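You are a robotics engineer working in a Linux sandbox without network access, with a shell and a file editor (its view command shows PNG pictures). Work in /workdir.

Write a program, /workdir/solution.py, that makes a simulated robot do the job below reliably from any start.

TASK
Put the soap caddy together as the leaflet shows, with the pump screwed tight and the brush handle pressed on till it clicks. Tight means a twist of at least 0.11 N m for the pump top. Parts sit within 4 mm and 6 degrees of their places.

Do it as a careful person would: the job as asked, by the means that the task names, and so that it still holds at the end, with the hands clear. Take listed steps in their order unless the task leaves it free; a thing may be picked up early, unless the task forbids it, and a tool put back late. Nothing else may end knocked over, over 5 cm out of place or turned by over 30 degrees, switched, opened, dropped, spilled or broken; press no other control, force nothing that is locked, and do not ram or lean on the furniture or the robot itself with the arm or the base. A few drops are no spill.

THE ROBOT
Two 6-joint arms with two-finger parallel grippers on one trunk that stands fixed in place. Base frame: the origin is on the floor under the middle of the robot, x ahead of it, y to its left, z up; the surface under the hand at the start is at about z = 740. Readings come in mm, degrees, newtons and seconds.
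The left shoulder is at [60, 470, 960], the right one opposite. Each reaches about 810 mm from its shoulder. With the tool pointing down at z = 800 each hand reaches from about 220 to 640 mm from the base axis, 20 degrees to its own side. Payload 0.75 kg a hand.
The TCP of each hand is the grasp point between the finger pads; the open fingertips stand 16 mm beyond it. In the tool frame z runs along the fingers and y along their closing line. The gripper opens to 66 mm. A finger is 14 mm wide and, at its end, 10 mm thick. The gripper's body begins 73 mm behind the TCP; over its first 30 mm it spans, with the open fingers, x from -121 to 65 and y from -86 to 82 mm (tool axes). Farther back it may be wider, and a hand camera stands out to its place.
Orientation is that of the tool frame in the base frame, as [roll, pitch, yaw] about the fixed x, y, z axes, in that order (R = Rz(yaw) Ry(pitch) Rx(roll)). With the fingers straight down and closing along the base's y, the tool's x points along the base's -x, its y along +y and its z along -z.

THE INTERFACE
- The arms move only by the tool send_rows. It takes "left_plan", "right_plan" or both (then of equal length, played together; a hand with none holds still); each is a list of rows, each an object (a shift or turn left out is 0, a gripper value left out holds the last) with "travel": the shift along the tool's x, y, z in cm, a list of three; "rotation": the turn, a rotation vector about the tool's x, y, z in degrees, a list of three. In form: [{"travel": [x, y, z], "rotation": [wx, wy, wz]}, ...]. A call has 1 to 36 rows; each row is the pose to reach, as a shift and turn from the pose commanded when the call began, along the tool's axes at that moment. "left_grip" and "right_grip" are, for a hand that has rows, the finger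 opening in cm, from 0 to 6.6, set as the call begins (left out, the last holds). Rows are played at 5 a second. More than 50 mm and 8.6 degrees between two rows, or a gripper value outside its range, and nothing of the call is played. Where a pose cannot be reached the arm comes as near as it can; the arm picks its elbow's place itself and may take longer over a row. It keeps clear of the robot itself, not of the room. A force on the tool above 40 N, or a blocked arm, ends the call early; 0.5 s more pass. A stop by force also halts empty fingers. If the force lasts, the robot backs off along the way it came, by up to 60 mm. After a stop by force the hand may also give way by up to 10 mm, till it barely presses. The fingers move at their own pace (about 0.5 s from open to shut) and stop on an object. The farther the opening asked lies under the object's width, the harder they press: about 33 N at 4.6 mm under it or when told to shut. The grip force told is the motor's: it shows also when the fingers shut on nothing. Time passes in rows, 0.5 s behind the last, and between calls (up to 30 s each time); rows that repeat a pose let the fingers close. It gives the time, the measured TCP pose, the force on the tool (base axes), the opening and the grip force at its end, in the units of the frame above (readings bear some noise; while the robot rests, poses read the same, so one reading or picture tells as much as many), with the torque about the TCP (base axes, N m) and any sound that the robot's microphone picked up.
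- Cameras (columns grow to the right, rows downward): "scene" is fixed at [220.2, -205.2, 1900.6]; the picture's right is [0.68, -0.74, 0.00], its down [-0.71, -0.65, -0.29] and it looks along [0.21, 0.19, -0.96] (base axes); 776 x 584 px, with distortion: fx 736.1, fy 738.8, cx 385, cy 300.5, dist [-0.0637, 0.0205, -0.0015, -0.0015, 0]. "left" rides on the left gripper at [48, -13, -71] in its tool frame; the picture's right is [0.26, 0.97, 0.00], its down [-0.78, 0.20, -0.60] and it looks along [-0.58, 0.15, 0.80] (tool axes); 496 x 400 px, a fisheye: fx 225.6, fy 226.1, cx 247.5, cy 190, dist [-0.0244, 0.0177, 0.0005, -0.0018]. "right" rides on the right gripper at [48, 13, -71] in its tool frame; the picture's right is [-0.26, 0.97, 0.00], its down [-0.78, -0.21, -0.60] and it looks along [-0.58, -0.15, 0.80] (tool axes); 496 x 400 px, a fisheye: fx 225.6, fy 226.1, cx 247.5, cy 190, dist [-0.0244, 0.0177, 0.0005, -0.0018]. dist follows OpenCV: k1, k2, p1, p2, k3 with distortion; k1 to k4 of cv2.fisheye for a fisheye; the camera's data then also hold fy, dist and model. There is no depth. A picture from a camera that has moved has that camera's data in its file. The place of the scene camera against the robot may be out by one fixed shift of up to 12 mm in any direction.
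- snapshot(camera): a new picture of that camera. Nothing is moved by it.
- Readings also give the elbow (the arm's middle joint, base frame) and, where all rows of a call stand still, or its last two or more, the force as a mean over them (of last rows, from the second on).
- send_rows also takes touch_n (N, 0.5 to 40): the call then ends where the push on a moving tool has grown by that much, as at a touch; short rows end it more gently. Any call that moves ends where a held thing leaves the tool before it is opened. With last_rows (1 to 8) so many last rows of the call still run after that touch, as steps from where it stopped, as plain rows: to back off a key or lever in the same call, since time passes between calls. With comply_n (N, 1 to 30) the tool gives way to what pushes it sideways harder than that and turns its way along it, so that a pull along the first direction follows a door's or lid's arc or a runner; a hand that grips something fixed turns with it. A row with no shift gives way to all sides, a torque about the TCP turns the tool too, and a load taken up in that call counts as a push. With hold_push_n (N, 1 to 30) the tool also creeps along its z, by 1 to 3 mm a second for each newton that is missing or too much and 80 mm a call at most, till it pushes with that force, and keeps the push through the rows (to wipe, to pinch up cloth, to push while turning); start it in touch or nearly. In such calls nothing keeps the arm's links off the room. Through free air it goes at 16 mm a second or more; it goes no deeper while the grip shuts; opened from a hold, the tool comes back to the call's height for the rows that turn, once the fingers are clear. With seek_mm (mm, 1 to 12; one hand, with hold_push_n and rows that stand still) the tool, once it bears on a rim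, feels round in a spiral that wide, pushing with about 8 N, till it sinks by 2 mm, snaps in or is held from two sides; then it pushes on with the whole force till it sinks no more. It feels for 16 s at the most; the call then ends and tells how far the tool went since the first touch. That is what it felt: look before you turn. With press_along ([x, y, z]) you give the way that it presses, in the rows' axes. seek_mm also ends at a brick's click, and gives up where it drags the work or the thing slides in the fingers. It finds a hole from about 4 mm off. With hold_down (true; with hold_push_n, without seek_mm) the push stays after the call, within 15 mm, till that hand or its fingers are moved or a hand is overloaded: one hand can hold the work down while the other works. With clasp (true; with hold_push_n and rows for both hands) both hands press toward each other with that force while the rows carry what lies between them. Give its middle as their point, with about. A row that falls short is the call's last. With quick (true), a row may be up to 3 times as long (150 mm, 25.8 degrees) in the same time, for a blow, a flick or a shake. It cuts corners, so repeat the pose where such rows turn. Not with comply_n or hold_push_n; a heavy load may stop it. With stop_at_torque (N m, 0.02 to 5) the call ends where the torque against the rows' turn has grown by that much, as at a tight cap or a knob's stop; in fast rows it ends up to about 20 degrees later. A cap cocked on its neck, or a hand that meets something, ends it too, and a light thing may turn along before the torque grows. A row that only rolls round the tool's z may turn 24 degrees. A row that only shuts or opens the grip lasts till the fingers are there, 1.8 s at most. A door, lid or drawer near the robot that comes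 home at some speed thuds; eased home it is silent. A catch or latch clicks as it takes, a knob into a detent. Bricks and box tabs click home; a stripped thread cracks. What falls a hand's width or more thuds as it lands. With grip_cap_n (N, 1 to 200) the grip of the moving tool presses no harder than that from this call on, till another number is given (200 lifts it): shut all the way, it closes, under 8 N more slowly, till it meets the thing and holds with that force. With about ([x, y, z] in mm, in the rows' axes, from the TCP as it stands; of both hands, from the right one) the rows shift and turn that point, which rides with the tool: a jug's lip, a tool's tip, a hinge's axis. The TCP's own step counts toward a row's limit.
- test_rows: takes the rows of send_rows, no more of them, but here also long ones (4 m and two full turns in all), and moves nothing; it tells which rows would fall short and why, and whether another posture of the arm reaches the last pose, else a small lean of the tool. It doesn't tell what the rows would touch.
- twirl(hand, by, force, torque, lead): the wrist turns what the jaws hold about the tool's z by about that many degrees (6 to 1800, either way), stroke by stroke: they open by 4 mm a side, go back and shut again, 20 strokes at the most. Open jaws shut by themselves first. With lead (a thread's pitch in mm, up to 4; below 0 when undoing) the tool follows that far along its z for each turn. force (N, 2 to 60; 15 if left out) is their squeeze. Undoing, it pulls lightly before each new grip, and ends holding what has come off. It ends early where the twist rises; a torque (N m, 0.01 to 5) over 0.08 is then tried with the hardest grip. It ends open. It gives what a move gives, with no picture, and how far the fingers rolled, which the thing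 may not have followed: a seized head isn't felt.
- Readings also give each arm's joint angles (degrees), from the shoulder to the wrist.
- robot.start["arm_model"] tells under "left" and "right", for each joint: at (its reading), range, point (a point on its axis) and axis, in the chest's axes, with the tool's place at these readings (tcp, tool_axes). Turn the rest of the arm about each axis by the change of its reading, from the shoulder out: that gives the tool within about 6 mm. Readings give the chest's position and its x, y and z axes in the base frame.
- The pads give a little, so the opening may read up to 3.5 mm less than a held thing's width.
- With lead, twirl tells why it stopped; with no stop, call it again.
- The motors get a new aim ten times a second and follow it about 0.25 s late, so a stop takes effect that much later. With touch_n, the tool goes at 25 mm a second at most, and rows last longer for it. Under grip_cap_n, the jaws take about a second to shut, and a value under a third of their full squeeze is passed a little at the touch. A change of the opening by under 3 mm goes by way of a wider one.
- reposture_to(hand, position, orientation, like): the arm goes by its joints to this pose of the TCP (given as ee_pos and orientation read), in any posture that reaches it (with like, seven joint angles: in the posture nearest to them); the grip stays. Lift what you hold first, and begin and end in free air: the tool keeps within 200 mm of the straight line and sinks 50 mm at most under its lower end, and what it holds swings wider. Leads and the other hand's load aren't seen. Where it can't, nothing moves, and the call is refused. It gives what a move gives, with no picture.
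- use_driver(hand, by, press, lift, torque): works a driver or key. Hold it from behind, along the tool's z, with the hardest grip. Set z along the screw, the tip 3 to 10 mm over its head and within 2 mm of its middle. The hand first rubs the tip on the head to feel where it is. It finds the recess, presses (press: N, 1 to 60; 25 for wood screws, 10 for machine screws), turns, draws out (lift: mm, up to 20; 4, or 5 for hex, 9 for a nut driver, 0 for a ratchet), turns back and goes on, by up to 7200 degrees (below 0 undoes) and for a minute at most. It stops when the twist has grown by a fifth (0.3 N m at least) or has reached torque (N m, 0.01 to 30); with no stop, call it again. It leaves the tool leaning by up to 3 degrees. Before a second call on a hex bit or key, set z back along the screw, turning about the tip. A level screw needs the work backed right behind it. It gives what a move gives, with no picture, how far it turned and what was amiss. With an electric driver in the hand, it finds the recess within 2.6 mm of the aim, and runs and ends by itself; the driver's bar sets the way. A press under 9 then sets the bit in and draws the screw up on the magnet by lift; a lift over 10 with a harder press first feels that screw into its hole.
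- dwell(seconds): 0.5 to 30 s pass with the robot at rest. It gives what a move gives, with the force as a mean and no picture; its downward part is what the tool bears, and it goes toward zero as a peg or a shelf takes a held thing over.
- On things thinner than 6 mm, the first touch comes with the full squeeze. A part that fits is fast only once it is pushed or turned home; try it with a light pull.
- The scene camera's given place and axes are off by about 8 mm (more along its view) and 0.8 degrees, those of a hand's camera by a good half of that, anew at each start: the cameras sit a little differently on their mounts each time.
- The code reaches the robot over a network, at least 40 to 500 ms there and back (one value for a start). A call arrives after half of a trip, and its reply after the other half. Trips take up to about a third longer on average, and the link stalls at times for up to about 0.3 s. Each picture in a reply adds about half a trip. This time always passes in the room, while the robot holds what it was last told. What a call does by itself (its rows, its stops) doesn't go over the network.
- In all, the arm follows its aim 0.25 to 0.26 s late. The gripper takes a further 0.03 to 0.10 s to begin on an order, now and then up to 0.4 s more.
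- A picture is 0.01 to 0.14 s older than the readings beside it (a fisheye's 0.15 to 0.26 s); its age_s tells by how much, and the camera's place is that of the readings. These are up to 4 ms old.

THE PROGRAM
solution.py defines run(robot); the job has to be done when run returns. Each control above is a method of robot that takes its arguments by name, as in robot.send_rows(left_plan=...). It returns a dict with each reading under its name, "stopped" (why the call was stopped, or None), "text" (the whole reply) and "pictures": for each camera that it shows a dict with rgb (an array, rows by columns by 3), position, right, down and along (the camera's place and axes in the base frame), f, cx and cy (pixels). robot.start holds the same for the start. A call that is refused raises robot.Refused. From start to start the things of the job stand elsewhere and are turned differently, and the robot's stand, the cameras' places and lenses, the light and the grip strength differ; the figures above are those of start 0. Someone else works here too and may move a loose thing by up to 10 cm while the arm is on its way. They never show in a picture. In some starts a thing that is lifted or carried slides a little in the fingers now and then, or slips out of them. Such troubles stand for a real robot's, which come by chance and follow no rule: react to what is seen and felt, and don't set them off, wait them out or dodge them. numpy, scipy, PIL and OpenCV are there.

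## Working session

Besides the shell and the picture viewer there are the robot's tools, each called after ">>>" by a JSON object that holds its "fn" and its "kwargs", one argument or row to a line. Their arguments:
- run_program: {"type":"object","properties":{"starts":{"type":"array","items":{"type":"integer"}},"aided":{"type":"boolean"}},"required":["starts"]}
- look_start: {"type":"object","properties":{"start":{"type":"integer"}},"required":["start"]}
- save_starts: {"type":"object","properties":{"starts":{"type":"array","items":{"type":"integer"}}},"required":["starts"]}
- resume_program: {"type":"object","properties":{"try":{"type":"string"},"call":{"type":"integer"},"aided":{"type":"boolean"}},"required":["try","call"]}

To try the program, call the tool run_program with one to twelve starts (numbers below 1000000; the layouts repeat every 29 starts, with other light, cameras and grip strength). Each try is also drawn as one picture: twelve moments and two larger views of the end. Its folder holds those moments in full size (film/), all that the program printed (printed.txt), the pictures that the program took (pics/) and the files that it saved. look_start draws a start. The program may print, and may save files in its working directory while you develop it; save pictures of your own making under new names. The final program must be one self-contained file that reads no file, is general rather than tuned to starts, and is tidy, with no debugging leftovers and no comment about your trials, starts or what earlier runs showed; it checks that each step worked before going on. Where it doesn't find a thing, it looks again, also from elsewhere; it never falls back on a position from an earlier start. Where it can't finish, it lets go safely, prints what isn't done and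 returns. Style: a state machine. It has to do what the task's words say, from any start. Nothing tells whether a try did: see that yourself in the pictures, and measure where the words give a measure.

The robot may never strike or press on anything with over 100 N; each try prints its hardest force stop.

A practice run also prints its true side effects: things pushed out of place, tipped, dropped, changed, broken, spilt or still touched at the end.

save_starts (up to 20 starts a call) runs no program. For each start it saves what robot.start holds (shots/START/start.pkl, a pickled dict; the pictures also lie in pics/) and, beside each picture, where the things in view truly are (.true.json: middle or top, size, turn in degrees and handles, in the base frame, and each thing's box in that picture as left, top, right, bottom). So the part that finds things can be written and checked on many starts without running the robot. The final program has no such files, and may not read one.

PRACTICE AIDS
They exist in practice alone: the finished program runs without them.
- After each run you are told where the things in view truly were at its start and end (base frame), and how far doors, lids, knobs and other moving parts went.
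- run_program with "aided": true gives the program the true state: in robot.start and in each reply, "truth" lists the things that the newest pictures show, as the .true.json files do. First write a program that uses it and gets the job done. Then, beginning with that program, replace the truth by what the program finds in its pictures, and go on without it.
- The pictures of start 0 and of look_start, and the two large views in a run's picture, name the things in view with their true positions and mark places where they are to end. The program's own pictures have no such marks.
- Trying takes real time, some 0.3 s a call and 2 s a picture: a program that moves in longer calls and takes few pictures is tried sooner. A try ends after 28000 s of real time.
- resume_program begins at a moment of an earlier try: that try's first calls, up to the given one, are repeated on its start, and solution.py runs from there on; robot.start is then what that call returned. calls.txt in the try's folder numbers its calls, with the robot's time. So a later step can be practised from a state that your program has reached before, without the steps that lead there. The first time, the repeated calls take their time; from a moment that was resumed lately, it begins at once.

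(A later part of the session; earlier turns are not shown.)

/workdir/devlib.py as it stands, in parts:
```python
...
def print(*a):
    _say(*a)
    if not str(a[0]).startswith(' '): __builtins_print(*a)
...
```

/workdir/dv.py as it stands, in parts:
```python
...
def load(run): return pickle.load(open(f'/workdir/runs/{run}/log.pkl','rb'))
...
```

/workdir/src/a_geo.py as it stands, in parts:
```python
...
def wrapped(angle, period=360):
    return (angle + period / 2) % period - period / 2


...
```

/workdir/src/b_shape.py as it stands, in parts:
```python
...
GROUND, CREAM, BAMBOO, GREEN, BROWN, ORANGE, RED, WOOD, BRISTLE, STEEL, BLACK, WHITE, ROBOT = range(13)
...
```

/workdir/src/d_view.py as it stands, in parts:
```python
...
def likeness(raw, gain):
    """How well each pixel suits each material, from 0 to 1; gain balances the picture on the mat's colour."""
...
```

```bash
cd /workdir && export OMP_NUM_THREADS=1 OPENBLAS_NUM_THREADS=1 && cat > t.py <<'E'
from dv import *
D=pickle.load(open('cpix2.pkl','rb')); N='GROUND CREAM BAMBOO GREEN BROWN ORANGE RED WOOD BRISTLE STEEL BLACK WHITE ROBOT'.split()
for m in range(13):
    d=D[D[:,6]==m]
    if not len(d): continue
    rgb=(d[:,:3]*d[:,3:6]).astype(np.float32); h,s,v=cv2.cvtColor(rgb[None],cv2.COLOR_RGB2HSV)[0].T; v=v/127; h=wrapped(h-90)+90
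    like=likeness(d[None,:,:3].astype(np.float32),d[None,:,3:6])[0]
    print(N[m])
    for a,b in ((0,.12),(.12,.25),(.25,.45),(.45,.8),(.8,1.4),(1.4,9)):
        k=(v>=a)&(v<b)
        if k.sum()>15: print(f'   v {a}-{b} n {k.sum()} hue',np.percentile(h[k],[3,15,50,85,97]).round(),'sat',np.percentile(s[k],[3,15,50,85,97]),'like %.2f'%like[k,m].mean(), 'others',' '.join(f'{N[j]}{like[k,j].mean():.1f}' for j in range(1,12) if j!=m and like[k,j].mean()>.25))
E
python t.py
```

```text
GROUND
   v 0.25-0.45 n 140 hue [ 40. 184. 195. 201. 208.] sat [0.04 0.08 0.1  0.12 0.14] like 0.00 others BLACK1.0
   v 0.45-0.8 n 1818 hue [ 31. 194. 202. 208. 214.] sat [0.05 0.07 0.11 0.15 0.47] like 0.00 others 
   v 0.8-1.4 n 17654 hue [192. 200. 204. 207. 211.] sat [0.08 0.1  0.13 0.15 0.18] like 0.00 others 
   v 1.4-9 n 657 hue [ 25.  33. 204. 210. 212.] sat [0.02 0.06 0.13 0.28 0.37] like 0.00 others STEEL0.6
CREAM
   v 0.12-0.25 n 18 hue [ 6. 32. 54. 80. 99.] sat [0.02 0.03 0.04 0.07 0.22] like 0.00 others BLACK1.0
   v 0.25-0.45 n 115 hue [37. 38. 40. 43. 45.] sat [0.16 0.27 0.31 0.33 0.39] like 0.00 others BAMBOO0.8 BRISTLE0.8 BLACK0.8
   v 0.45-0.8 n 1166 hue [36. 38. 40. 43. 56.] sat [0.14 0.21 0.28 0.31 0.38] like 0.14 others BAMBOO0.6 BRISTLE0.8 STEEL0.6
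   v 0.8-1.4 n 7602 hue [35. 37. 40. 44. 53.] sat [0.09 0.19 0.22 0.26 0.3 ] like 0.88 others BAMBOO0.3 BRISTLE0.6 STEEL0.9 WHITE0.6
   v 1.4-9 n 6212 hue [ 34.  37.  41.  56. 207.] sat [0.03 0.08 0.18 0.21 0.23] like 0.94 others BRISTLE0.4 STEEL1.0 WHITE1.0
BAMBOO
   v 0.12-0.25 n 234 hue [ 31.  33.  35.  39. 117.] sat [0.02 0.48 0.69 0.82 0.91] like 0.02 others BLACK0.6
   v 0.25-0.45 n 1074 hue [28. 34. 36. 39. 44.] sat [0.35 0.52 0.64 0.73 0.78] like 0.82 others BROWN0.7 BRISTLE0.8
   v 0.45-0.8 n 3512 hue [32. 34. 36. 38. 41.] sat [0.41 0.52 0.59 0.65 0.69] like 0.99 others BROWN0.8 WOOD0.8 BRISTLE1.0
   v 0.8-1.4 n 7236 hue [32. 34. 36. 38. 42.] sat [0.3  0.49 0.56 0.6  0.63] like 0.98 others BROWN0.8 WOOD1.0 BRISTLE1.0
   v 1.4-9 n 4721 hue [34. 36. 38. 41. 45.] sat [0.4  0.47 0.52 0.56 0.58] like 0.99 others BROWN0.4 WOOD0.9 BRISTLE1.0
GREEN
   v 0.12-0.25 n 217 hue [ 52.  73.  89. 118. 131.] sat [0.33 0.4  0.56 0.62 0.71] like 0.60 others BLACK0.8
   v 0.25-0.45 n 1973 hue [ 66.  82.  99. 119. 131.] sat [0.3  0.32 0.41 0.51 0.57] like 0.79 others BLACK0.4
   v 0.45-0.8 n 7681 hue [ 77.  89. 105. 118. 126.] sat [0.26 0.31 0.35 0.4  0.46] like 0.88 others 
   v 0.8-1.4 n 5303 hue [ 88. 100. 113. 122. 130.] sat [0.23 0.27 0.31 0.35 0.38] like 0.97 others STEEL0.4
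   v 1.4-9 n 660 hue [123. 125. 128. 130. 131.] sat [0.27 0.28 0.32 0.33 0.33] like 1.00 others STEEL0.3
BROWN
   v 0.25-0.45 n 203 hue [25. 27. 28. 29. 31.] sat [0.09 0.65 0.71 0.8  0.88] like 0.91 others BAMBOO0.7 ORANGE0.6 BRISTLE0.7
   v 0.45-0.8 n 2074 hue [26. 27. 28. 29. 30.] sat [0.52 0.57 0.61 0.66 0.72] like 0.99 others BAMBOO0.8 ORANGE0.7 WOOD0.9 BRISTLE0.9
   v 0.8-1.4 n 3121 hue [26. 27. 28. 30. 32.] sat [0.42 0.53 0.58 0.61 0.63] like 0.97 others BAMBOO0.8 ORANGE0.6 WOOD1.0 BRISTLE0.9
   v 1.4-9 n 153 hue [27. 28. 30. 31. 34.] sat [0.27 0.42 0.5  0.55 0.57] like 0.71 others BAMBOO0.9 ORANGE0.3 WOOD1.0 BRISTLE1.0
ORANGE
   v 0.12-0.25 n 55 hue [10. 11. 31. 44. 48.] sat [0.62 0.64 0.78 1.   1.  ] like 0.02 others BLACK0.3
   v 0.25-0.45 n 414 hue [14. 17. 23. 33. 35.] sat [0.54 0.71 0.86 0.98 1.  ] like 0.57 others BAMBOO0.4 BROWN0.8
   v 0.45-0.8 n 1717 hue [15. 17. 20. 24. 32.] sat [0.43 0.57 0.7  0.92 0.97] like 0.93 others BROWN0.8 WOOD0.3
   v 0.8-1.4 n 8807 hue [16. 19. 21. 24. 25.] sat [0.48 0.63 0.73 0.83 0.9 ] like 0.96 others BROWN0.9 WOOD0.4 BRISTLE0.3
   v 1.4-9 n 2363 hue [19. 21. 23. 25. 27.] sat [0.37 0.63 0.75 0.83 0.88] like 0.95 others BAMBOO0.3 BROWN0.8 WOOD0.5 BRISTLE0.4
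RED
   v 0.12-0.25 n 82 hue [ 9. 10. 13. 17. 19.] sat [0.78 0.84 0.89 0.92 0.94] like 0.01 others BLACK0.3
   v 0.25-0.45 n 191 hue [ 6.  7. 10. 15. 19.] sat [0.66 0.69 0.76 0.84 0.87] like 0.71 others ORANGE0.4
   v 0.45-0.8 n 957 hue [ 4.  5.  7.  8. 39.] sat [0.16 0.57 0.68 0.71 0.77] like 0.93 others 
   v 0.8-1.4 n 3262 hue [5. 6. 7. 8. 9.] sat [0.53 0.63 0.69 0.72 0.75] like 1.00 others 
   v 1.4-9 n 2256 hue [5. 6. 7. 8. 9.] sat [0.37 0.57 0.67 0.71 0.72] like 0.98 others 
WOOD
   v 0-0.12 n 26 hue [19. 22. 26. 30. 33.] sat [0.69 0.7  0.76 0.8  0.84] like 0.00 others BLACK1.0
   v 0.12-0.25 n 143 hue [25. 27. 29. 30. 32.] sat [0.52 0.57 0.6  0.66 0.72] like 0.00 others BLACK0.8
   v 0.25-0.45 n 385 hue [27. 28. 30. 39. 52.] sat [0.52 0.56 0.6  0.64 0.68] like 0.01 others BAMBOO0.7 BROWN0.8 ORANGE0.3 BRISTLE0.8
   v 0.45-0.8 n 633 hue [27. 28. 30. 33. 40.] sat [0.44 0.5  0.57 0.61 0.64] like 0.79 others BAMBOO0.9 BROWN0.9 ORANGE0.4 BRISTLE1.0
   v 0.8-1.4 n 2727 hue [26. 27. 30. 32. 34.] sat [0.35 0.49 0.53 0.57 0.59] like 0.99 others BAMBOO0.9 BROWN0.9 ORANGE0.4 BRISTLE0.9
   v 1.4-9 n 1469 hue [26. 29. 31. 35. 47.] sat [0.04 0.22 0.49 0.54 0.56] like 0.80 others BAMBOO0.8 BROWN0.5 BRISTLE0.9
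BRISTLE
   v 0.25-0.45 n 116 hue [36. 38. 40. 43. 44.] sat [0.41 0.48 0.53 0.6  0.66] like 0.86 others BAMBOO0.9 BROWN0.4
   v 0.45-0.8 n 452 hue [36. 38. 39. 41. 42.] sat [0.37 0.4  0.44 0.47 0.51] like 1.00 others BAMBOO1.0 BROWN0.3 WOOD0.7
   v 0.8-1.4 n 35 hue [38. 39. 40. 40. 42.] sat [0.37 0.38 0.41 0.42 0.43] like 1.00 others BAMBOO1.0 WOOD0.8
STEEL
   v 0.25-0.45 n 248 hue [ 23.  30.  40.  60. 182.] sat [0.02 0.04 0.08 0.15 0.21] like 0.12 others BLACK1.0
   v 0.45-0.8 n 296 hue [28. 32. 38. 52. 84.] sat [0.03 0.05 0.09 0.16 0.46] like 0.65 others BLACK0.6
   v 0.8-1.4 n 373 hue [ 26.  29.  37.  47. 187.] sat [0.02 0.03 0.07 0.12 0.21] like 0.96 others CREAM0.7 WHITE0.6
   v 1.4-9 n 217 hue [ 25.  28.  32.  56. 220.] sat [0.02 0.05 0.08 0.09 0.12] like 0.99 others CREAM0.8 WHITE0.9
BLACK
   v 0-0.12 n 461 hue [-51.  16.  80. 200. 232.] sat [0.03 0.06 0.15 0.47 0.78] like 1.00 others 
   v 0.12-0.25 n 940 hue [-20.  25.  41. 167. 230.] sat [0.01 0.03 0.1  0.19 0.35] like 1.00 others 
   v 0.25-0.45 n 1713 hue [-11.  20.  34.  80. 204.] sat [0.01 0.03 0.06 0.12 0.19] like 0.99 others 
   v 0.45-0.8 n 1065 hue [  3.  22.  37. 120. 202.] sat [0.01 0.02 0.04 0.09 0.12] like 0.70 others STEEL0.6
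   v 0.8-1.4 n 274 hue [ 16.  44. 144. 170. 196.] sat [0.01 0.01 0.02 0.04 0.07] like 0.00 others STEEL0.8
   v 1.4-9 n 54 hue [ 15.  44. 120. 189. 206.] sat [0.01 0.01 0.03 0.04 0.11] like 0.00 others STEEL0.9 WHITE0.6
WHITE
   v 0.25-0.45 n 26 hue [38. 40. 44. 53. 57.] sat [0.1  0.11 0.18 0.23 0.27] like 0.00 others BLACK1.0
   v 0.45-0.8 n 83 hue [37. 40. 45. 53. 62.] sat [0.09 0.11 0.15 0.2  0.22] like 0.00 others STEEL0.8 BLACK0.4
   v 0.8-1.4 n 179 hue [34. 37. 45. 50. 53.] sat [0.08 0.09 0.13 0.16 0.19] like 0.49 others CREAM0.9 STEEL1.0
   v 1.4-9 n 505 hue [ 28.  34.  40.  68. 202.] sat [0.02 0.05 0.1  0.12 0.15] like 0.97 others CREAM0.9 STEEL1.0
ROBOT
   v 0-0.12 n 1141 hue [-16.  24.  45. 109. 199.] sat [0.04 0.07 0.15 0.31 0.52] like 1.00 others BLACK1.0
   v 0.12-0.25 n 6034 hue [ 20.  30.  40.  63. 130.] sat [0.03 0.07 0.14 0.23 0.31] like 1.00 others BLACK1.0
   v 0.25-0.45 n 10255 hue [19. 28. 37. 54. 96.] sat [0.02 0.05 0.11 0.2  0.3 ] like 0.99 others BLACK1.0
   v 0.45-0.8 n 3407 hue [ 13.  27.  41.  95. 202.] sat [0.01 0.03 0.06 0.13 0.32] like 0.66 others STEEL0.6 BLACK0.7
   v 0.8-1.4 n 1237 hue [ 20.  30.  40. 203. 210.] sat [0.02 0.03 0.11 0.21 0.55] like 0.00 others CREAM0.5 STEEL0.7 WHITE0.3
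   v 1.4-9 n 876 hue [ 23.  29.  35.  43. 208.] sat [0.02 0.07 0.11 0.14 0.25] like 0.00 others CREAM0.9 STEEL1.0 WHITE0.9
```

```bash
cd /workdir && ls && wc -l src/*.py
```

```text
__pycache__
ba.py
ba0.pkl
ba1.pkl
ba2.pkl
ba2.py
ba3.pkl
ba3.py
ba4.pkl
bav.py
cpix.pkl
cpix2.pkl
cs2.py
cstat.pkl
cstat.py
dev.json
devlib.py
dump.py
dv.py
e1.py
e2.py
e3.py
exp1.py
exp2.py
exp3.py
exp4.py
explib.py
fing.pkl
fing.py
fing2.py
geo.py
jc.py
kin.py
ks.py
mdl.py
mk.sh
mont.py
ov.py
ov2.py
parts0.py
pics
rd.py
runs
shots
show.py
solution.py
src
src_v1
st.py
start0
t.py
t1.py
t10.py
t11.py
t12.py
t2.py
t3.py
t4.py
t5.py
t6.py
t7.py
t8.py
t9.py
tp.py
tp2.py
tp3.py
v
   173 src/a_geo.py
   261 src/b_shape.py
    48 src/c_hand.py
   206 src/d_view.py
   376 src/e_world.py
   505 src/f_plan.py
   196 src/g_arm.py
   308 src/h_job.py
  2073 total
```

```bash
cd /workdir && cat src/a_geo.py src/b_shape.py src/c_*.py
```

```text
"""Assembles the soap caddy with two arms.

One estimate (World) holds the pose of every part and the errors of the arms and cameras; each picture
refines it by fitting the parts' edges. The job itself is the state machine in Job.
Lengths are in mm, angles in degrees, poses are 4 x 4 matrices.
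"""
import functools
import heapq
import itertools
from typing import NamedTuple

import cv2
import numpy as np
from scipy.ndimage import gaussian_filter
from scipy.spatial import ConvexHull
from scipy.spatial.transform import Rotation

TABLE = 740.0
HANDS = ("left", "right")
I3, I4 = np.eye(3), np.eye(4)
UP = np.array([0.0, 0.0, 1.0])
DOWN = np.diag([-1.0, 1.0, -1.0])


# ---------------------------------------------------------------- geometry

def rot(axis, angle):
    c, s = np.cos(np.radians(angle)), np.sin(np.radians(angle))
    i, j = (axis + 1) % 3, (axis + 2) % 3
    R = np.eye(3)
    R[i, i], R[i, j], R[j, i], R[j, j] = c, -s, s, c
    return R


def rot_x(angle):
    return rot(0, angle)


def rot_y(angle):
    return rot(1, angle)


def rot_z(angle):
    return rot(2, angle)


def from_vector(w):
    return cv2.Rodrigues(np.radians(np.asarray(w, float)))[0]


def to_vector(R):
    return Rotation.from_matrix(R).as_rotvec(degrees=True)


def pose(p=(0, 0, 0), R=I3):
    M = np.eye(4)
    M[:3, :3], M[:3, 3] = R, p
    return M


def inv(M):
    return pose(-M[:3, :3].T @ M[:3, 3], M[:3, :3].T)


def apply(M, P):
    return np.asarray(P, float) @ M[:3, :3].T + M[:3, 3]


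def nudge(d):
    """The pose of a shift and a rotation vector (six numbers)."""
    return pose(d[:3], from_vector(d[3:]))


def between(A, B):
    """The six numbers that lead from pose A to pose B, in A's axes."""
    D = inv(A) @ B
    return np.r_[D[:3, 3], to_vector(D[:3, :3])]


def shifted(M, v):
    return pose(M[:3, 3] + v, M[:3, :3])


def norm(v):
    return np.linalg.norm(v, axis=-1)


def unit(v):
    return v / (norm(v)[..., None] + 1e-12)


def angle_of(a, b):
    return np.degrees(np.arccos(np.clip(unit(a) @ unit(b), -1, 1)))


def heading(v):
    return np.degrees(np.arctan2(v[1], v[0]))


def wrapped(angle, period=360):
    return (angle + period / 2) % period - period / 2


def aligning(a, b):
    """The shortest rotation that takes direction a to direction b."""
    return from_vector(unit(np.cross(a, b)) * angle_of(a, b))


def project(cam, P):
    """Pixels of points given in the camera's frame."""
    x, y, z, k = P[..., 0], P[..., 1], P[..., 2], cam["dist"]
    if cam["model"] == "fisheye":
        r = np.hypot(x, y) + 1e-9
        t = np.arctan2(r, z)
        s = t * (1 + t**2 * (k[0] + t**2 * (k[1] + t**2 * (k[2] + t**2 * k[3])))) / r
        u, v = x * s, y * s
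    else:
        x, y = x / z, y / z
        r2 = x * x + y * y
        s = 1 + r2 * (k[0] + r2 * (k[1] + r2 * k[4]))
        u = x * s + 2 * k[2] * x * y + k[3] * (r2 + 2 * x * x)
        v = y * s + k[2] * (r2 + 2 * y * y) + 2 * k[3] * x * y
    return np.stack([cam["f"] * u + cam["cx"], cam["fy"] * v + cam["cy"]], -1)


# ---------------------------------------------------------------- the arms' kinematics

SHOULDER = {"left": np.array([60.0, 470.0, 960.0]), "right": np.array([60.0, -470.0, 960.0])}
JOINT_SIGN = {"left": np.array([-1.0, 1, 1, -1, 1, -1]), "right": np.ones(6)}
UPPER, UPPER_BEND, FOREARM, HAND = 305.85, 11.227, 300.0, 199.7
JOINT_MIN = np.array([-170.0, -100, 25, -168, -100, -166])
JOINT_MAX = np.array([170.0, 68, 168, 168, 122, 166])


def arm_links(hand, q):
    """The elbow, the wrist and the tool's pose at joint angles q."""
    base = rot_z(q[0])
    fore = base @ rot_y(q[1] + q[2])
    R = fore @ rot_z(q[3]) @ rot_y(q[4]) @ rot_z(q[5])
    elbow = SHOULDER[hand] + UPPER * (base @ rot_y(q[1] + UPPER_BEND))[:, 2]
    wrist = elbow + FOREARM * fore[:, 2]
    return elbow, wrist, pose(wrist + HAND * R[:, 2], R)


def forward(hand, q):
    return arm_links(hand, q)[2]


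def inverse(hand, M, near=None):
    """Joint angles for a tool pose, with the wrist in the posture nearest to near; None if it is too far."""
    w = M[:3, 3] - HAND * M[:3, 2] - SHOULDER[hand]
    d = norm(w)
    if not 40 < d < UPPER + FOREARM - 0.01:
        return None
    bend = np.degrees(np.arccos((d * d - UPPER**2 - FOREARM**2) / (2 * UPPER * FOREARM)))
    lift = np.degrees(np.arccos((UPPER**2 + d * d - FOREARM**2) / (2 * UPPER * d)))
    q = [heading(w), np.degrees(np.arccos(w[2] / d)) - lift - UPPER_BEND, bend + UPPER_BEND]
    W = (rot_z(q[0]) @ rot_y(q[1] + q[2])).T @ M[:3, :3]
    wrist = np.array([heading(W[:, 2]), np.degrees(np.arccos(np.clip(W[2, 2], -1, 1))), heading(W[2] * [-1, 1, 0])])
    options = wrist, wrapped(wrist * [1, -1, 1] + [180, 0, 180])
    if near is None:
        return np.r_[q, options[int(abs(wrist[0]) > 90)]]
    return np.r_[q, min((near[3:] + wrapped(v - near[3:]) for v in options), key=lambda v: norm(v - near[3:]))]


def jacobian(hand, q, point):
    """The shift of a point that rides with the tool, and the tool's turn, for a degree of each joint (base axes)."""
    elbow, wrist, M = arm_links(hand, q)
    across, fore = rot_z(q[0])[:, 1], rot_z(q[0]) @ rot_y(q[1] + q[2]) @ rot_z(q[3])
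    axes = np.array([UP, across, across, fore[:, 2], fore[:, 1], M[:3, 2]])
    pivots = np.array([SHOULDER[hand], SHOULDER[hand], elbow, wrist, wrist, wrist])
    return np.c_[np.radians(np.cross(axes, point - pivots)), axes].T

from a_geo import *
# ---------------------------------------------------------------- shapes

GROUND, CREAM, BAMBOO, GREEN, BROWN, ORANGE, RED, WOOD, BRISTLE, STEEL, BLACK, WHITE, ROBOT = range(13)


class Shape:
    """A thing as convex solids, with the edges that a camera can find on it and the extra berth that it is given."""

    def __init__(self, berth=0.0):
        self.solids, self.edges, self.outlines, self.berth = [], [], [], berth

    def solid(self, material, corners):
        corners = np.array(corners, float)
        planes = ConvexHull(corners).equations
        planes = planes[np.unique(np.round(planes, 3), axis=0, return_index=True)[1]]
        middle = (corners.min(0) + corners.max(0)) / 2
        self.solids.append((material, corners, planes, middle, norm(corners - middle).max()))

    def line(self, a, b, step=5.0):
        a, b = np.array(a, float), np.array(b, float)
        n = max(1, round(norm(b - a) / step))
        self.edges += [np.r_[a + (i + 0.5) / n * (b - a), (b - a) / n, 0] for i in range(n)]

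    def box(self, material, a, b, step=5.0):
        corners = np.array(list(itertools.product(*zip(a, b))), float)
        self.solid(material, corners)
        for i, bit in itertools.product(range(8), (1, 2, 4)):
            if step and not i & bit:
                self.line(corners[i], corners[i | bit], step)

    def circle(self, r, z, M=I4, smooth=False):
        """A round edge; a smooth one shows only where it is part of the outline."""
        n = int(12 + 0.8 * r)
        for a in np.arange(n) * 2 * np.pi / n:
            along = np.array([-np.sin(a), np.cos(a), 0]) * 2 * np.pi * r / n
            self.edges.append(np.r_[apply(M, [r * np.cos(a), r * np.sin(a), z]), M[:3, :3] @ along, smooth])

    def turned(self, material, profile, M=I4, step=4.0):
        """A convex body of revolution about M's z through the profile's (radius, height) pairs."""
        a = np.arange(20) * np.pi / 10
        self.solid(material, apply(M, np.vstack([np.c_[r * np.cos(a), r * np.sin(a), z + 0 * a] for r, z in profile])))
        for (r0, z0), (r1, z1) in zip(profile, profile[1:]):
            length = np.hypot(r1 - r0, z1 - z0)
            n = max(1, round(length / step)) if step else 0
            for f in (np.arange(n) + 0.5) / max(n, 1):
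                self.outlines.append(np.r_[M[:3].T.ravel(), r0 + f * (r1 - r0), z0 + f * (z1 - z0), (r1 - r0) / (z1 - z0), length / n])

    def done(self):
        self.edges, self.outlines = np.reshape(self.edges, (-1, 7)), np.reshape(self.outlines, (-1, 16))
        self.corners = np.vstack([s[1] for s in self.solids])
        self.low, self.high = self.corners.min(0), self.corners.max(0)
        self.middle = (self.low + self.high) / 2
        self.radius = norm(self.corners - self.middle).max()
        self.planes = np.vstack([s[2] for s in self.solids])
        self.firsts = np.cumsum([0] + [len(s[2]) for s in self.solids[:-1]])
        return self

    def points(self):
        """Points along the edges of the solids, the farther apart the wider the berth."""
        step, points = 3.5 + self.berth, [self.corners]
        for _, corners, *_ in self.solids:
            hull = ConvexHull(corners)
            for face, (simplex, neighbours) in enumerate(zip(hull.simplices, hull.neighbors)):
                for i, other in enumerate(neighbours):
                    if other > face and hull.equations[face, :3] @ hull.equations[other, :3] < 0.9999:
                        a, b = corners[np.delete(simplex, i)]
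                        points.append(np.linspace(a, b, 2 + int(norm(b - a) / step)))
        points = np.vstack(points)
        return points[np.unique(np.round(points / (0.7 * step)), axis=0, return_index=True)[1]]

    def skin(self):
        """Points just under the surface, each followed by its material."""
        random, points = np.random.default_rng(0), []
        hulls = [ConvexHull(s[1]) for s in self.solids]
        total = sum(hull.area**0.7 for hull in hulls)
        for (material, corners, *_), hull in zip(self.solids, hulls):
            faces = corners[hull.simplices]
            area = norm(np.cross(faces[:, 1] - faces[:, 0], faces[:, 2] - faces[:, 0]))
            k = random.choice(len(faces), int(240 * hull.area**0.7 / total), p=area / area.sum())
            on = np.einsum("nk,nkj->nj", random.dirichlet([0.6] * 3, len(k)), faces[k])
            points.append(np.c_[on - hull.equations[k, :3], np.full(len(k), material)])
        return np.vstack(points)

    def samples(self, eye):
        """Points on the edges and on the round outlines seen from eye, the stretch each stands for, and which are smooth."""
        points, stretches = [self.edges[:, :3]], [self.edges[:, 3:6]]
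        axes, origin = self.outlines[:, :9].reshape(-1, 3, 3), self.outlines[:, 9:12]
        r, z, slope, length = self.outlines[:, 12:].T
        c = np.einsum("nij,nj->ni", axes, eye - origin)
        cos = (r - slope * (z - c[:, 2])) / (np.hypot(c[:, 0], c[:, 1]) + 1e-9)
        there = np.abs(cos) < 0.97
        for side in (-1, 1):
            a = np.arctan2(c[:, 1], c[:, 0]) + side * np.arccos(np.clip(cos, -1, 1))
            point = np.c_[r * np.cos(a), r * np.sin(a), z]
            along = unit(np.c_[slope * np.cos(a), slope * np.sin(a), 1 + 0 * a]) * length[:, None]
            points.append((np.einsum("nij,ni->nj", axes, point) + origin)[there])
            stretches.append(np.einsum("nij,ni->nj", axes, along)[there])
        points = np.vstack(points)
        return points, np.vstack(stretches), np.r_[self.edges[:, 6], np.zeros(len(points) - len(self.edges))] > 0

    def cast(self, eye, rays):
        """How far unit rays from eye go till they meet the shape, and the material there. Solids of GROUND don't show."""
        far, what = np.full(len(rays), np.inf), np.zeros(len(rays), int)
        for material, _, planes, middle, radius in (s for s in self.solids if s[0] != GROUND):
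            v = middle - eye
            k = np.flatnonzero(v @ v - np.maximum(rays @ v, 0) ** 2 < radius**2)
            rate = rays[k] @ planes[:, :3].T
            t = -(planes[:, :3] @ eye + planes[:, 3]) / np.where(rate == 0, 1e-12, rate)
            enter, leave = np.where(rate < 0, t, 0).max(1), np.where(rate >= 0, t, np.inf).min(1)
            hit = (enter < leave) & (enter < far[k])
            far[k[hit]], what[k[hit]] = enter[hit], material
        return far, what

    def distances(self, points):
        """A lower bound of each point's distance from the shape, below zero inside."""
        return np.maximum.reduceat(self.planes[:, :3] @ points.T + self.planes[:, 3:], self.firsts).min(0)

    def gap(self, points, limit):
        """The least of those distances, and limit at the most."""
        return self.distances(points[(np.abs(points - self.middle) < self.high - self.middle + limit).all(1)]).min(initial=limit)


SIDES = (-1, 1)
CELL_Y, DISH_FLOOR, SOCKET_X, SOCKET_Y, SOCKET_TOP = -13.9, 10.0, 80.2, 37.2, 36.0
SLOT_X, CELL_X, RAIL_BAR = 41.1, 70.6, 135.2


def dish_shape():
    s = Shape()
    s.box(CREAM, (-113, -52, 0), (113, 52, 8))
    for u in SIDES:
        s.box(CREAM, (u * 101.2, CELL_Y - 35.5, 8), (u * 108.1, CELL_Y + 35.5, 26.9), 0)
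        for x, y in ((101.2, 30.2), (108.1, 35.5)):
            s.line((u * x, CELL_Y - y, 26.9), (u * x, CELL_Y + y, 26.9))
            for v in SIDES:
                s.line((u * 23.3, CELL_Y + v * y, 26.9), (u * x, CELL_Y + v * y, 26.9))
                s.line((u * 23.3, CELL_Y + v * y, 8), (u * 23.3, CELL_Y + v * y, 26.9))
        for v in SIDES:
            s.box(CREAM, (u * 23.3, CELL_Y + v * 30.2, 8), (u * 108.1, CELL_Y + v * 35.5, 26.9), 0)
        socket = pose((u * SOCKET_X, SOCKET_Y, 0))
        s.turned(CREAM, [(10.4, 8), (10.4, SOCKET_TOP)], socket)
        s.circle(10.4, SOCKET_TOP, socket)
        s.circle(6.2, SOCKET_TOP, socket)
    return s.done()


def grid_shape():
    s = Shape()
    s.box(BAMBOO, (-100, -28.9, 0), (100, 28.9, 8))
    return s.done()


def frame_shape():
    s = Shape()
    for u in SIDES:
        s.box(GREEN, (-100, u * 26.3, 0), (100, u * 28.9, 60), 0)
        s.box(GREEN, (u * 97.5, -28.9, 0), (u * 100, 28.9, 60), 0)
        for z, (x, y) in itertools.product((0, 60), ((100, 28.9), (97.5, 26.3))):
            s.line((-x, u * y, z), (x, u * y, z))
            s.line((u * x, -y, z), (u * x, y, z))
        for v in SIDES:
            s.line((u * 100, v * 28.9, 0), (u * 100, v * 28.9, 60))
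            for w in SIDES:
                s.box(GREEN, (u * SLOT_X + w * 3.3, v * 22.8, 0), (u * SLOT_X + w * 5.7, v * 26.3, 59.2), 0)
                s.line((u * SLOT_X + w * 3.3, v * 22.8, 59.2), (u * SLOT_X + w * 3.3, v * 26.3, 59.2))
    return s.done()


def partition_shape():
    s = Shape()
    s.box(BAMBOO, (-2.5, -25.5, 0), (2.5, 25.5, 74), 4)
    return s.done()


STAND_SLOTS = (pose((-50.1, 0, 8)), pose((-5.0, 0, 8)))


def stand_shape():
    s = Shape()
    s.box(BROWN, (-70, -30, 0), (70, 30, 7.7))
    post = pose((46.3, 0, 0))
    s.turned(BROWN, [(10.5, 7.7), (10.5, 82)], post)
    s.circle(10.5, 82, post)
    s.circle(4.6, 82, post)
    for slot, u in itertools.product(STAND_SLOTS, SIDES):
        s.box(BROWN, (slot[0, 3] + u * 3.3, -28, 7.7), (slot[0, 3] + u * 9.8, 28, 26), 0)
        s.line((slot[0, 3] + u * 9.8, -28, 26), (slot[0, 3] + u * 9.8, 28, 26))
    return s.done()


def bottle_shape():
    s = Shape()
    s.turned(ORANGE, [(24.3, 0), (24.3, 83), (12.6, 93.6)])
    s.turned(ORANGE, [(10.8, 93.6), (10.8, 110)])
    for r, z in ((24.3, 0), (10.8, 110), (8.3, 110)):
        s.circle(r, z)
    s.circle(24.3, 83, smooth=True)
    return s.done()


def head_shape():
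    s = Shape()
    s.turned(BRISTLE, [(20.5, 0), (20.5, 21)], step=0)
    s.turned(WOOD, [(23.85, 21), (23.85, 30.1)])
    s.turned(STEEL, [(4.6, 30.1), (4.6, 42)])
    for r, z in ((23.85, 21), (23.85, 30.1), (4.6, 42)):
        s.circle(r, z)
    return s.done()


def handle_shape():
    s = Shape()
    s.turned(RED, [(13.5, 0), (13.5, 8), (12.9, 16), (12.1, 23)])
    s.turned(RED, [(12.1, 23), (15.3, 30), (19.4, 36), (19.8, 42), (19.8, 48), (15.8, 53), (9.2, 55)], step=2)
    s.circle(13.5, 0)
    for r, z in ((19.4, 36), (19.8, 48), (15.8, 53), (9.2, 55)):
        s.circle(r, z, smooth=True)
    return s.done()


def rail_shape():
    s = Shape()
    bar = pose((0, 0, RAIL_BAR), rot_y(90))
    s.turned(WOOD, [(9, -56), (9, 56)], bar)
    for u in SIDES:
        leg = pose((u * SOCKET_X, 0, 0))
        s.turned(STEEL, [(3.8, 0), (3.8, RAIL_BAR - 12)], leg)
        s.turned(STEEL, [(3.8, u * 56), (3.8, u * 68)], bar)
        s.turned(STEEL, [(4, -9), (4, 9)], pose((u * 75.5, 0, RAIL_BAR - 4.7), rot_y(-45 * u)), 0)
        s.circle(3.8, 0, leg)
        s.circle(9, u * 56, bar)
    return s.done()


def pump_shape():
    s = Shape()
    s.turned(WHITE, [(2.5, 0), (2.5, 57.4)])
    s.turned(BLACK, [(14.75, 57.4), (14.75, 75)])
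    s.turned(STEEL, [(4.6, 75), (4.6, 89.9)])
    s.turned(BLACK, [(10.6, 89.9), (10.6, 100.3)])
    s.box(BLACK, (-3.7, -35.3, 94), (3.7, -10, 100.3), 4)
    for r, z in ((2.5, 0), (14.75, 57.4), (14.75, 75), (10.6, 89.9), (10.6, 100.3)):
        s.circle(r, z)
    return s.done()


def leaflet_shape():
    s = Shape(berth=6)
    corners = [(-210, 0, 0), (210, 0, 0), (210, 142, 264), (-210, 142, 264)]
    s.solid(CREAM, corners + [(x, y + 3, z) for x, y, z in corners])
    for a, b in zip(corners, corners[1:] + corners[:1]):
        s.line(a, b, 12)
    return s.done()


SHAPES = {"leaflet": leaflet_shape(), "dish": dish_shape(), "grid": grid_shape(), "frame": frame_shape(),
          "stand": stand_shape(), "partition 1": partition_shape(), "partition 2": partition_shape(), "bottle": bottle_shape(),
          "head": head_shape(), "handle": handle_shape(), "rail": rail_shape(), "pump": pump_shape()}
from b_shape import *
FINGER_TIP = np.array([(8.4, 0.7, 17.2), (-1.4, 0.1, 15.8), (-1.4, 2, 15.8)])
FINGER_WINDOW = np.array([(0.2, 2.8, -6.2), (-11.2, 5.7, -39.9)])
FINGER_KNEE = np.array([(19.3, 23.55, -36), (19.3, 5.6, -36), (-19.75, 5.2, -36), (-19.75, 22, -36)])
FINGER_ROOT = np.array([(x, y, z) for x, z in ((26, -55), (-25.5, -55), (21, -74), (-21, -74)) for y in (6.8, 27)])


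@functools.lru_cache(maxsize=None)
def finger_shape(opening):
    s = Shape()
    for u in SIDES:
        tip, knee, root, window = ((p + [0, opening / 2, 0]) * [1, u, 1] for p in (FINGER_TIP, FINGER_KNEE, FINGER_ROOT, FINGER_WINDOW))
        s.solid(ROBOT, np.r_[tip, knee])
        s.solid(ROBOT, np.r_[knee, root])
        s.box(GROUND, (-7.3, u * opening / 2, -12), (7.3, u * (opening / 2 + 9.5), 16.5), 0)
        s.line(0.75 * tip[0] + 0.25 * tip[1], 0.25 * tip[0] + 0.75 * tip[1], 1.5)
        s.line(0.97 * tip[1] + 0.03 * knee[2], knee[2], 2)
        s.line(0.3 * tip[0] + 0.7 * knee[0], 0.96 * tip[0] + 0.04 * knee[0], 2)
        s.line(*window, 2)
    return s.done()


def body_shape(side):
    """The gripper behind its fingers, with the lens on that side."""
    s = Shape(berth=5)
    s.box(ROBOT, (-21, -84, -104), (19, 84, -73), 0)
    s.box(ROBOT, (-38, -42, -116), (32, 42, -80), 0)
    s.box(ROBOT, (-121, -24, -152), (-68, 24, -96), 0)
    s.box(ROBOT, (-68, -22, -142), (-30, 22, -112), 0)
    s.box(ROBOT, (32, 0, -100), (65, 27 * side, -71), 0)
    s.turned(ROBOT, [(36, -HAND - 20), (36, -116)], step=0)
    return s.done()


def link_shape():
    s = Shape(berth=15)
    s.turned(ROBOT, [(38, -20), (38, 320)], step=0)
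    return s.done()


BODY, LINK = {"left": body_shape(-1), "right": body_shape(1)}, link_shape()


def arm_things(hand, q, opening):
    """Shape and pose of an arm's fingers, gripper, forearm and upper arm."""
    elbow, wrist, M = arm_links(hand, q)
    links = [(LINK, pose(a, rot_z(q[0]) @ rot_y(pitch))) for a, pitch in ((elbow, q[1] + q[2]), (SHOULDER[hand], q[1] + UPPER_BEND))]
    return [(finger_shape(round(4 * opening) / 4), M), (BODY[hand], M)] + links
```

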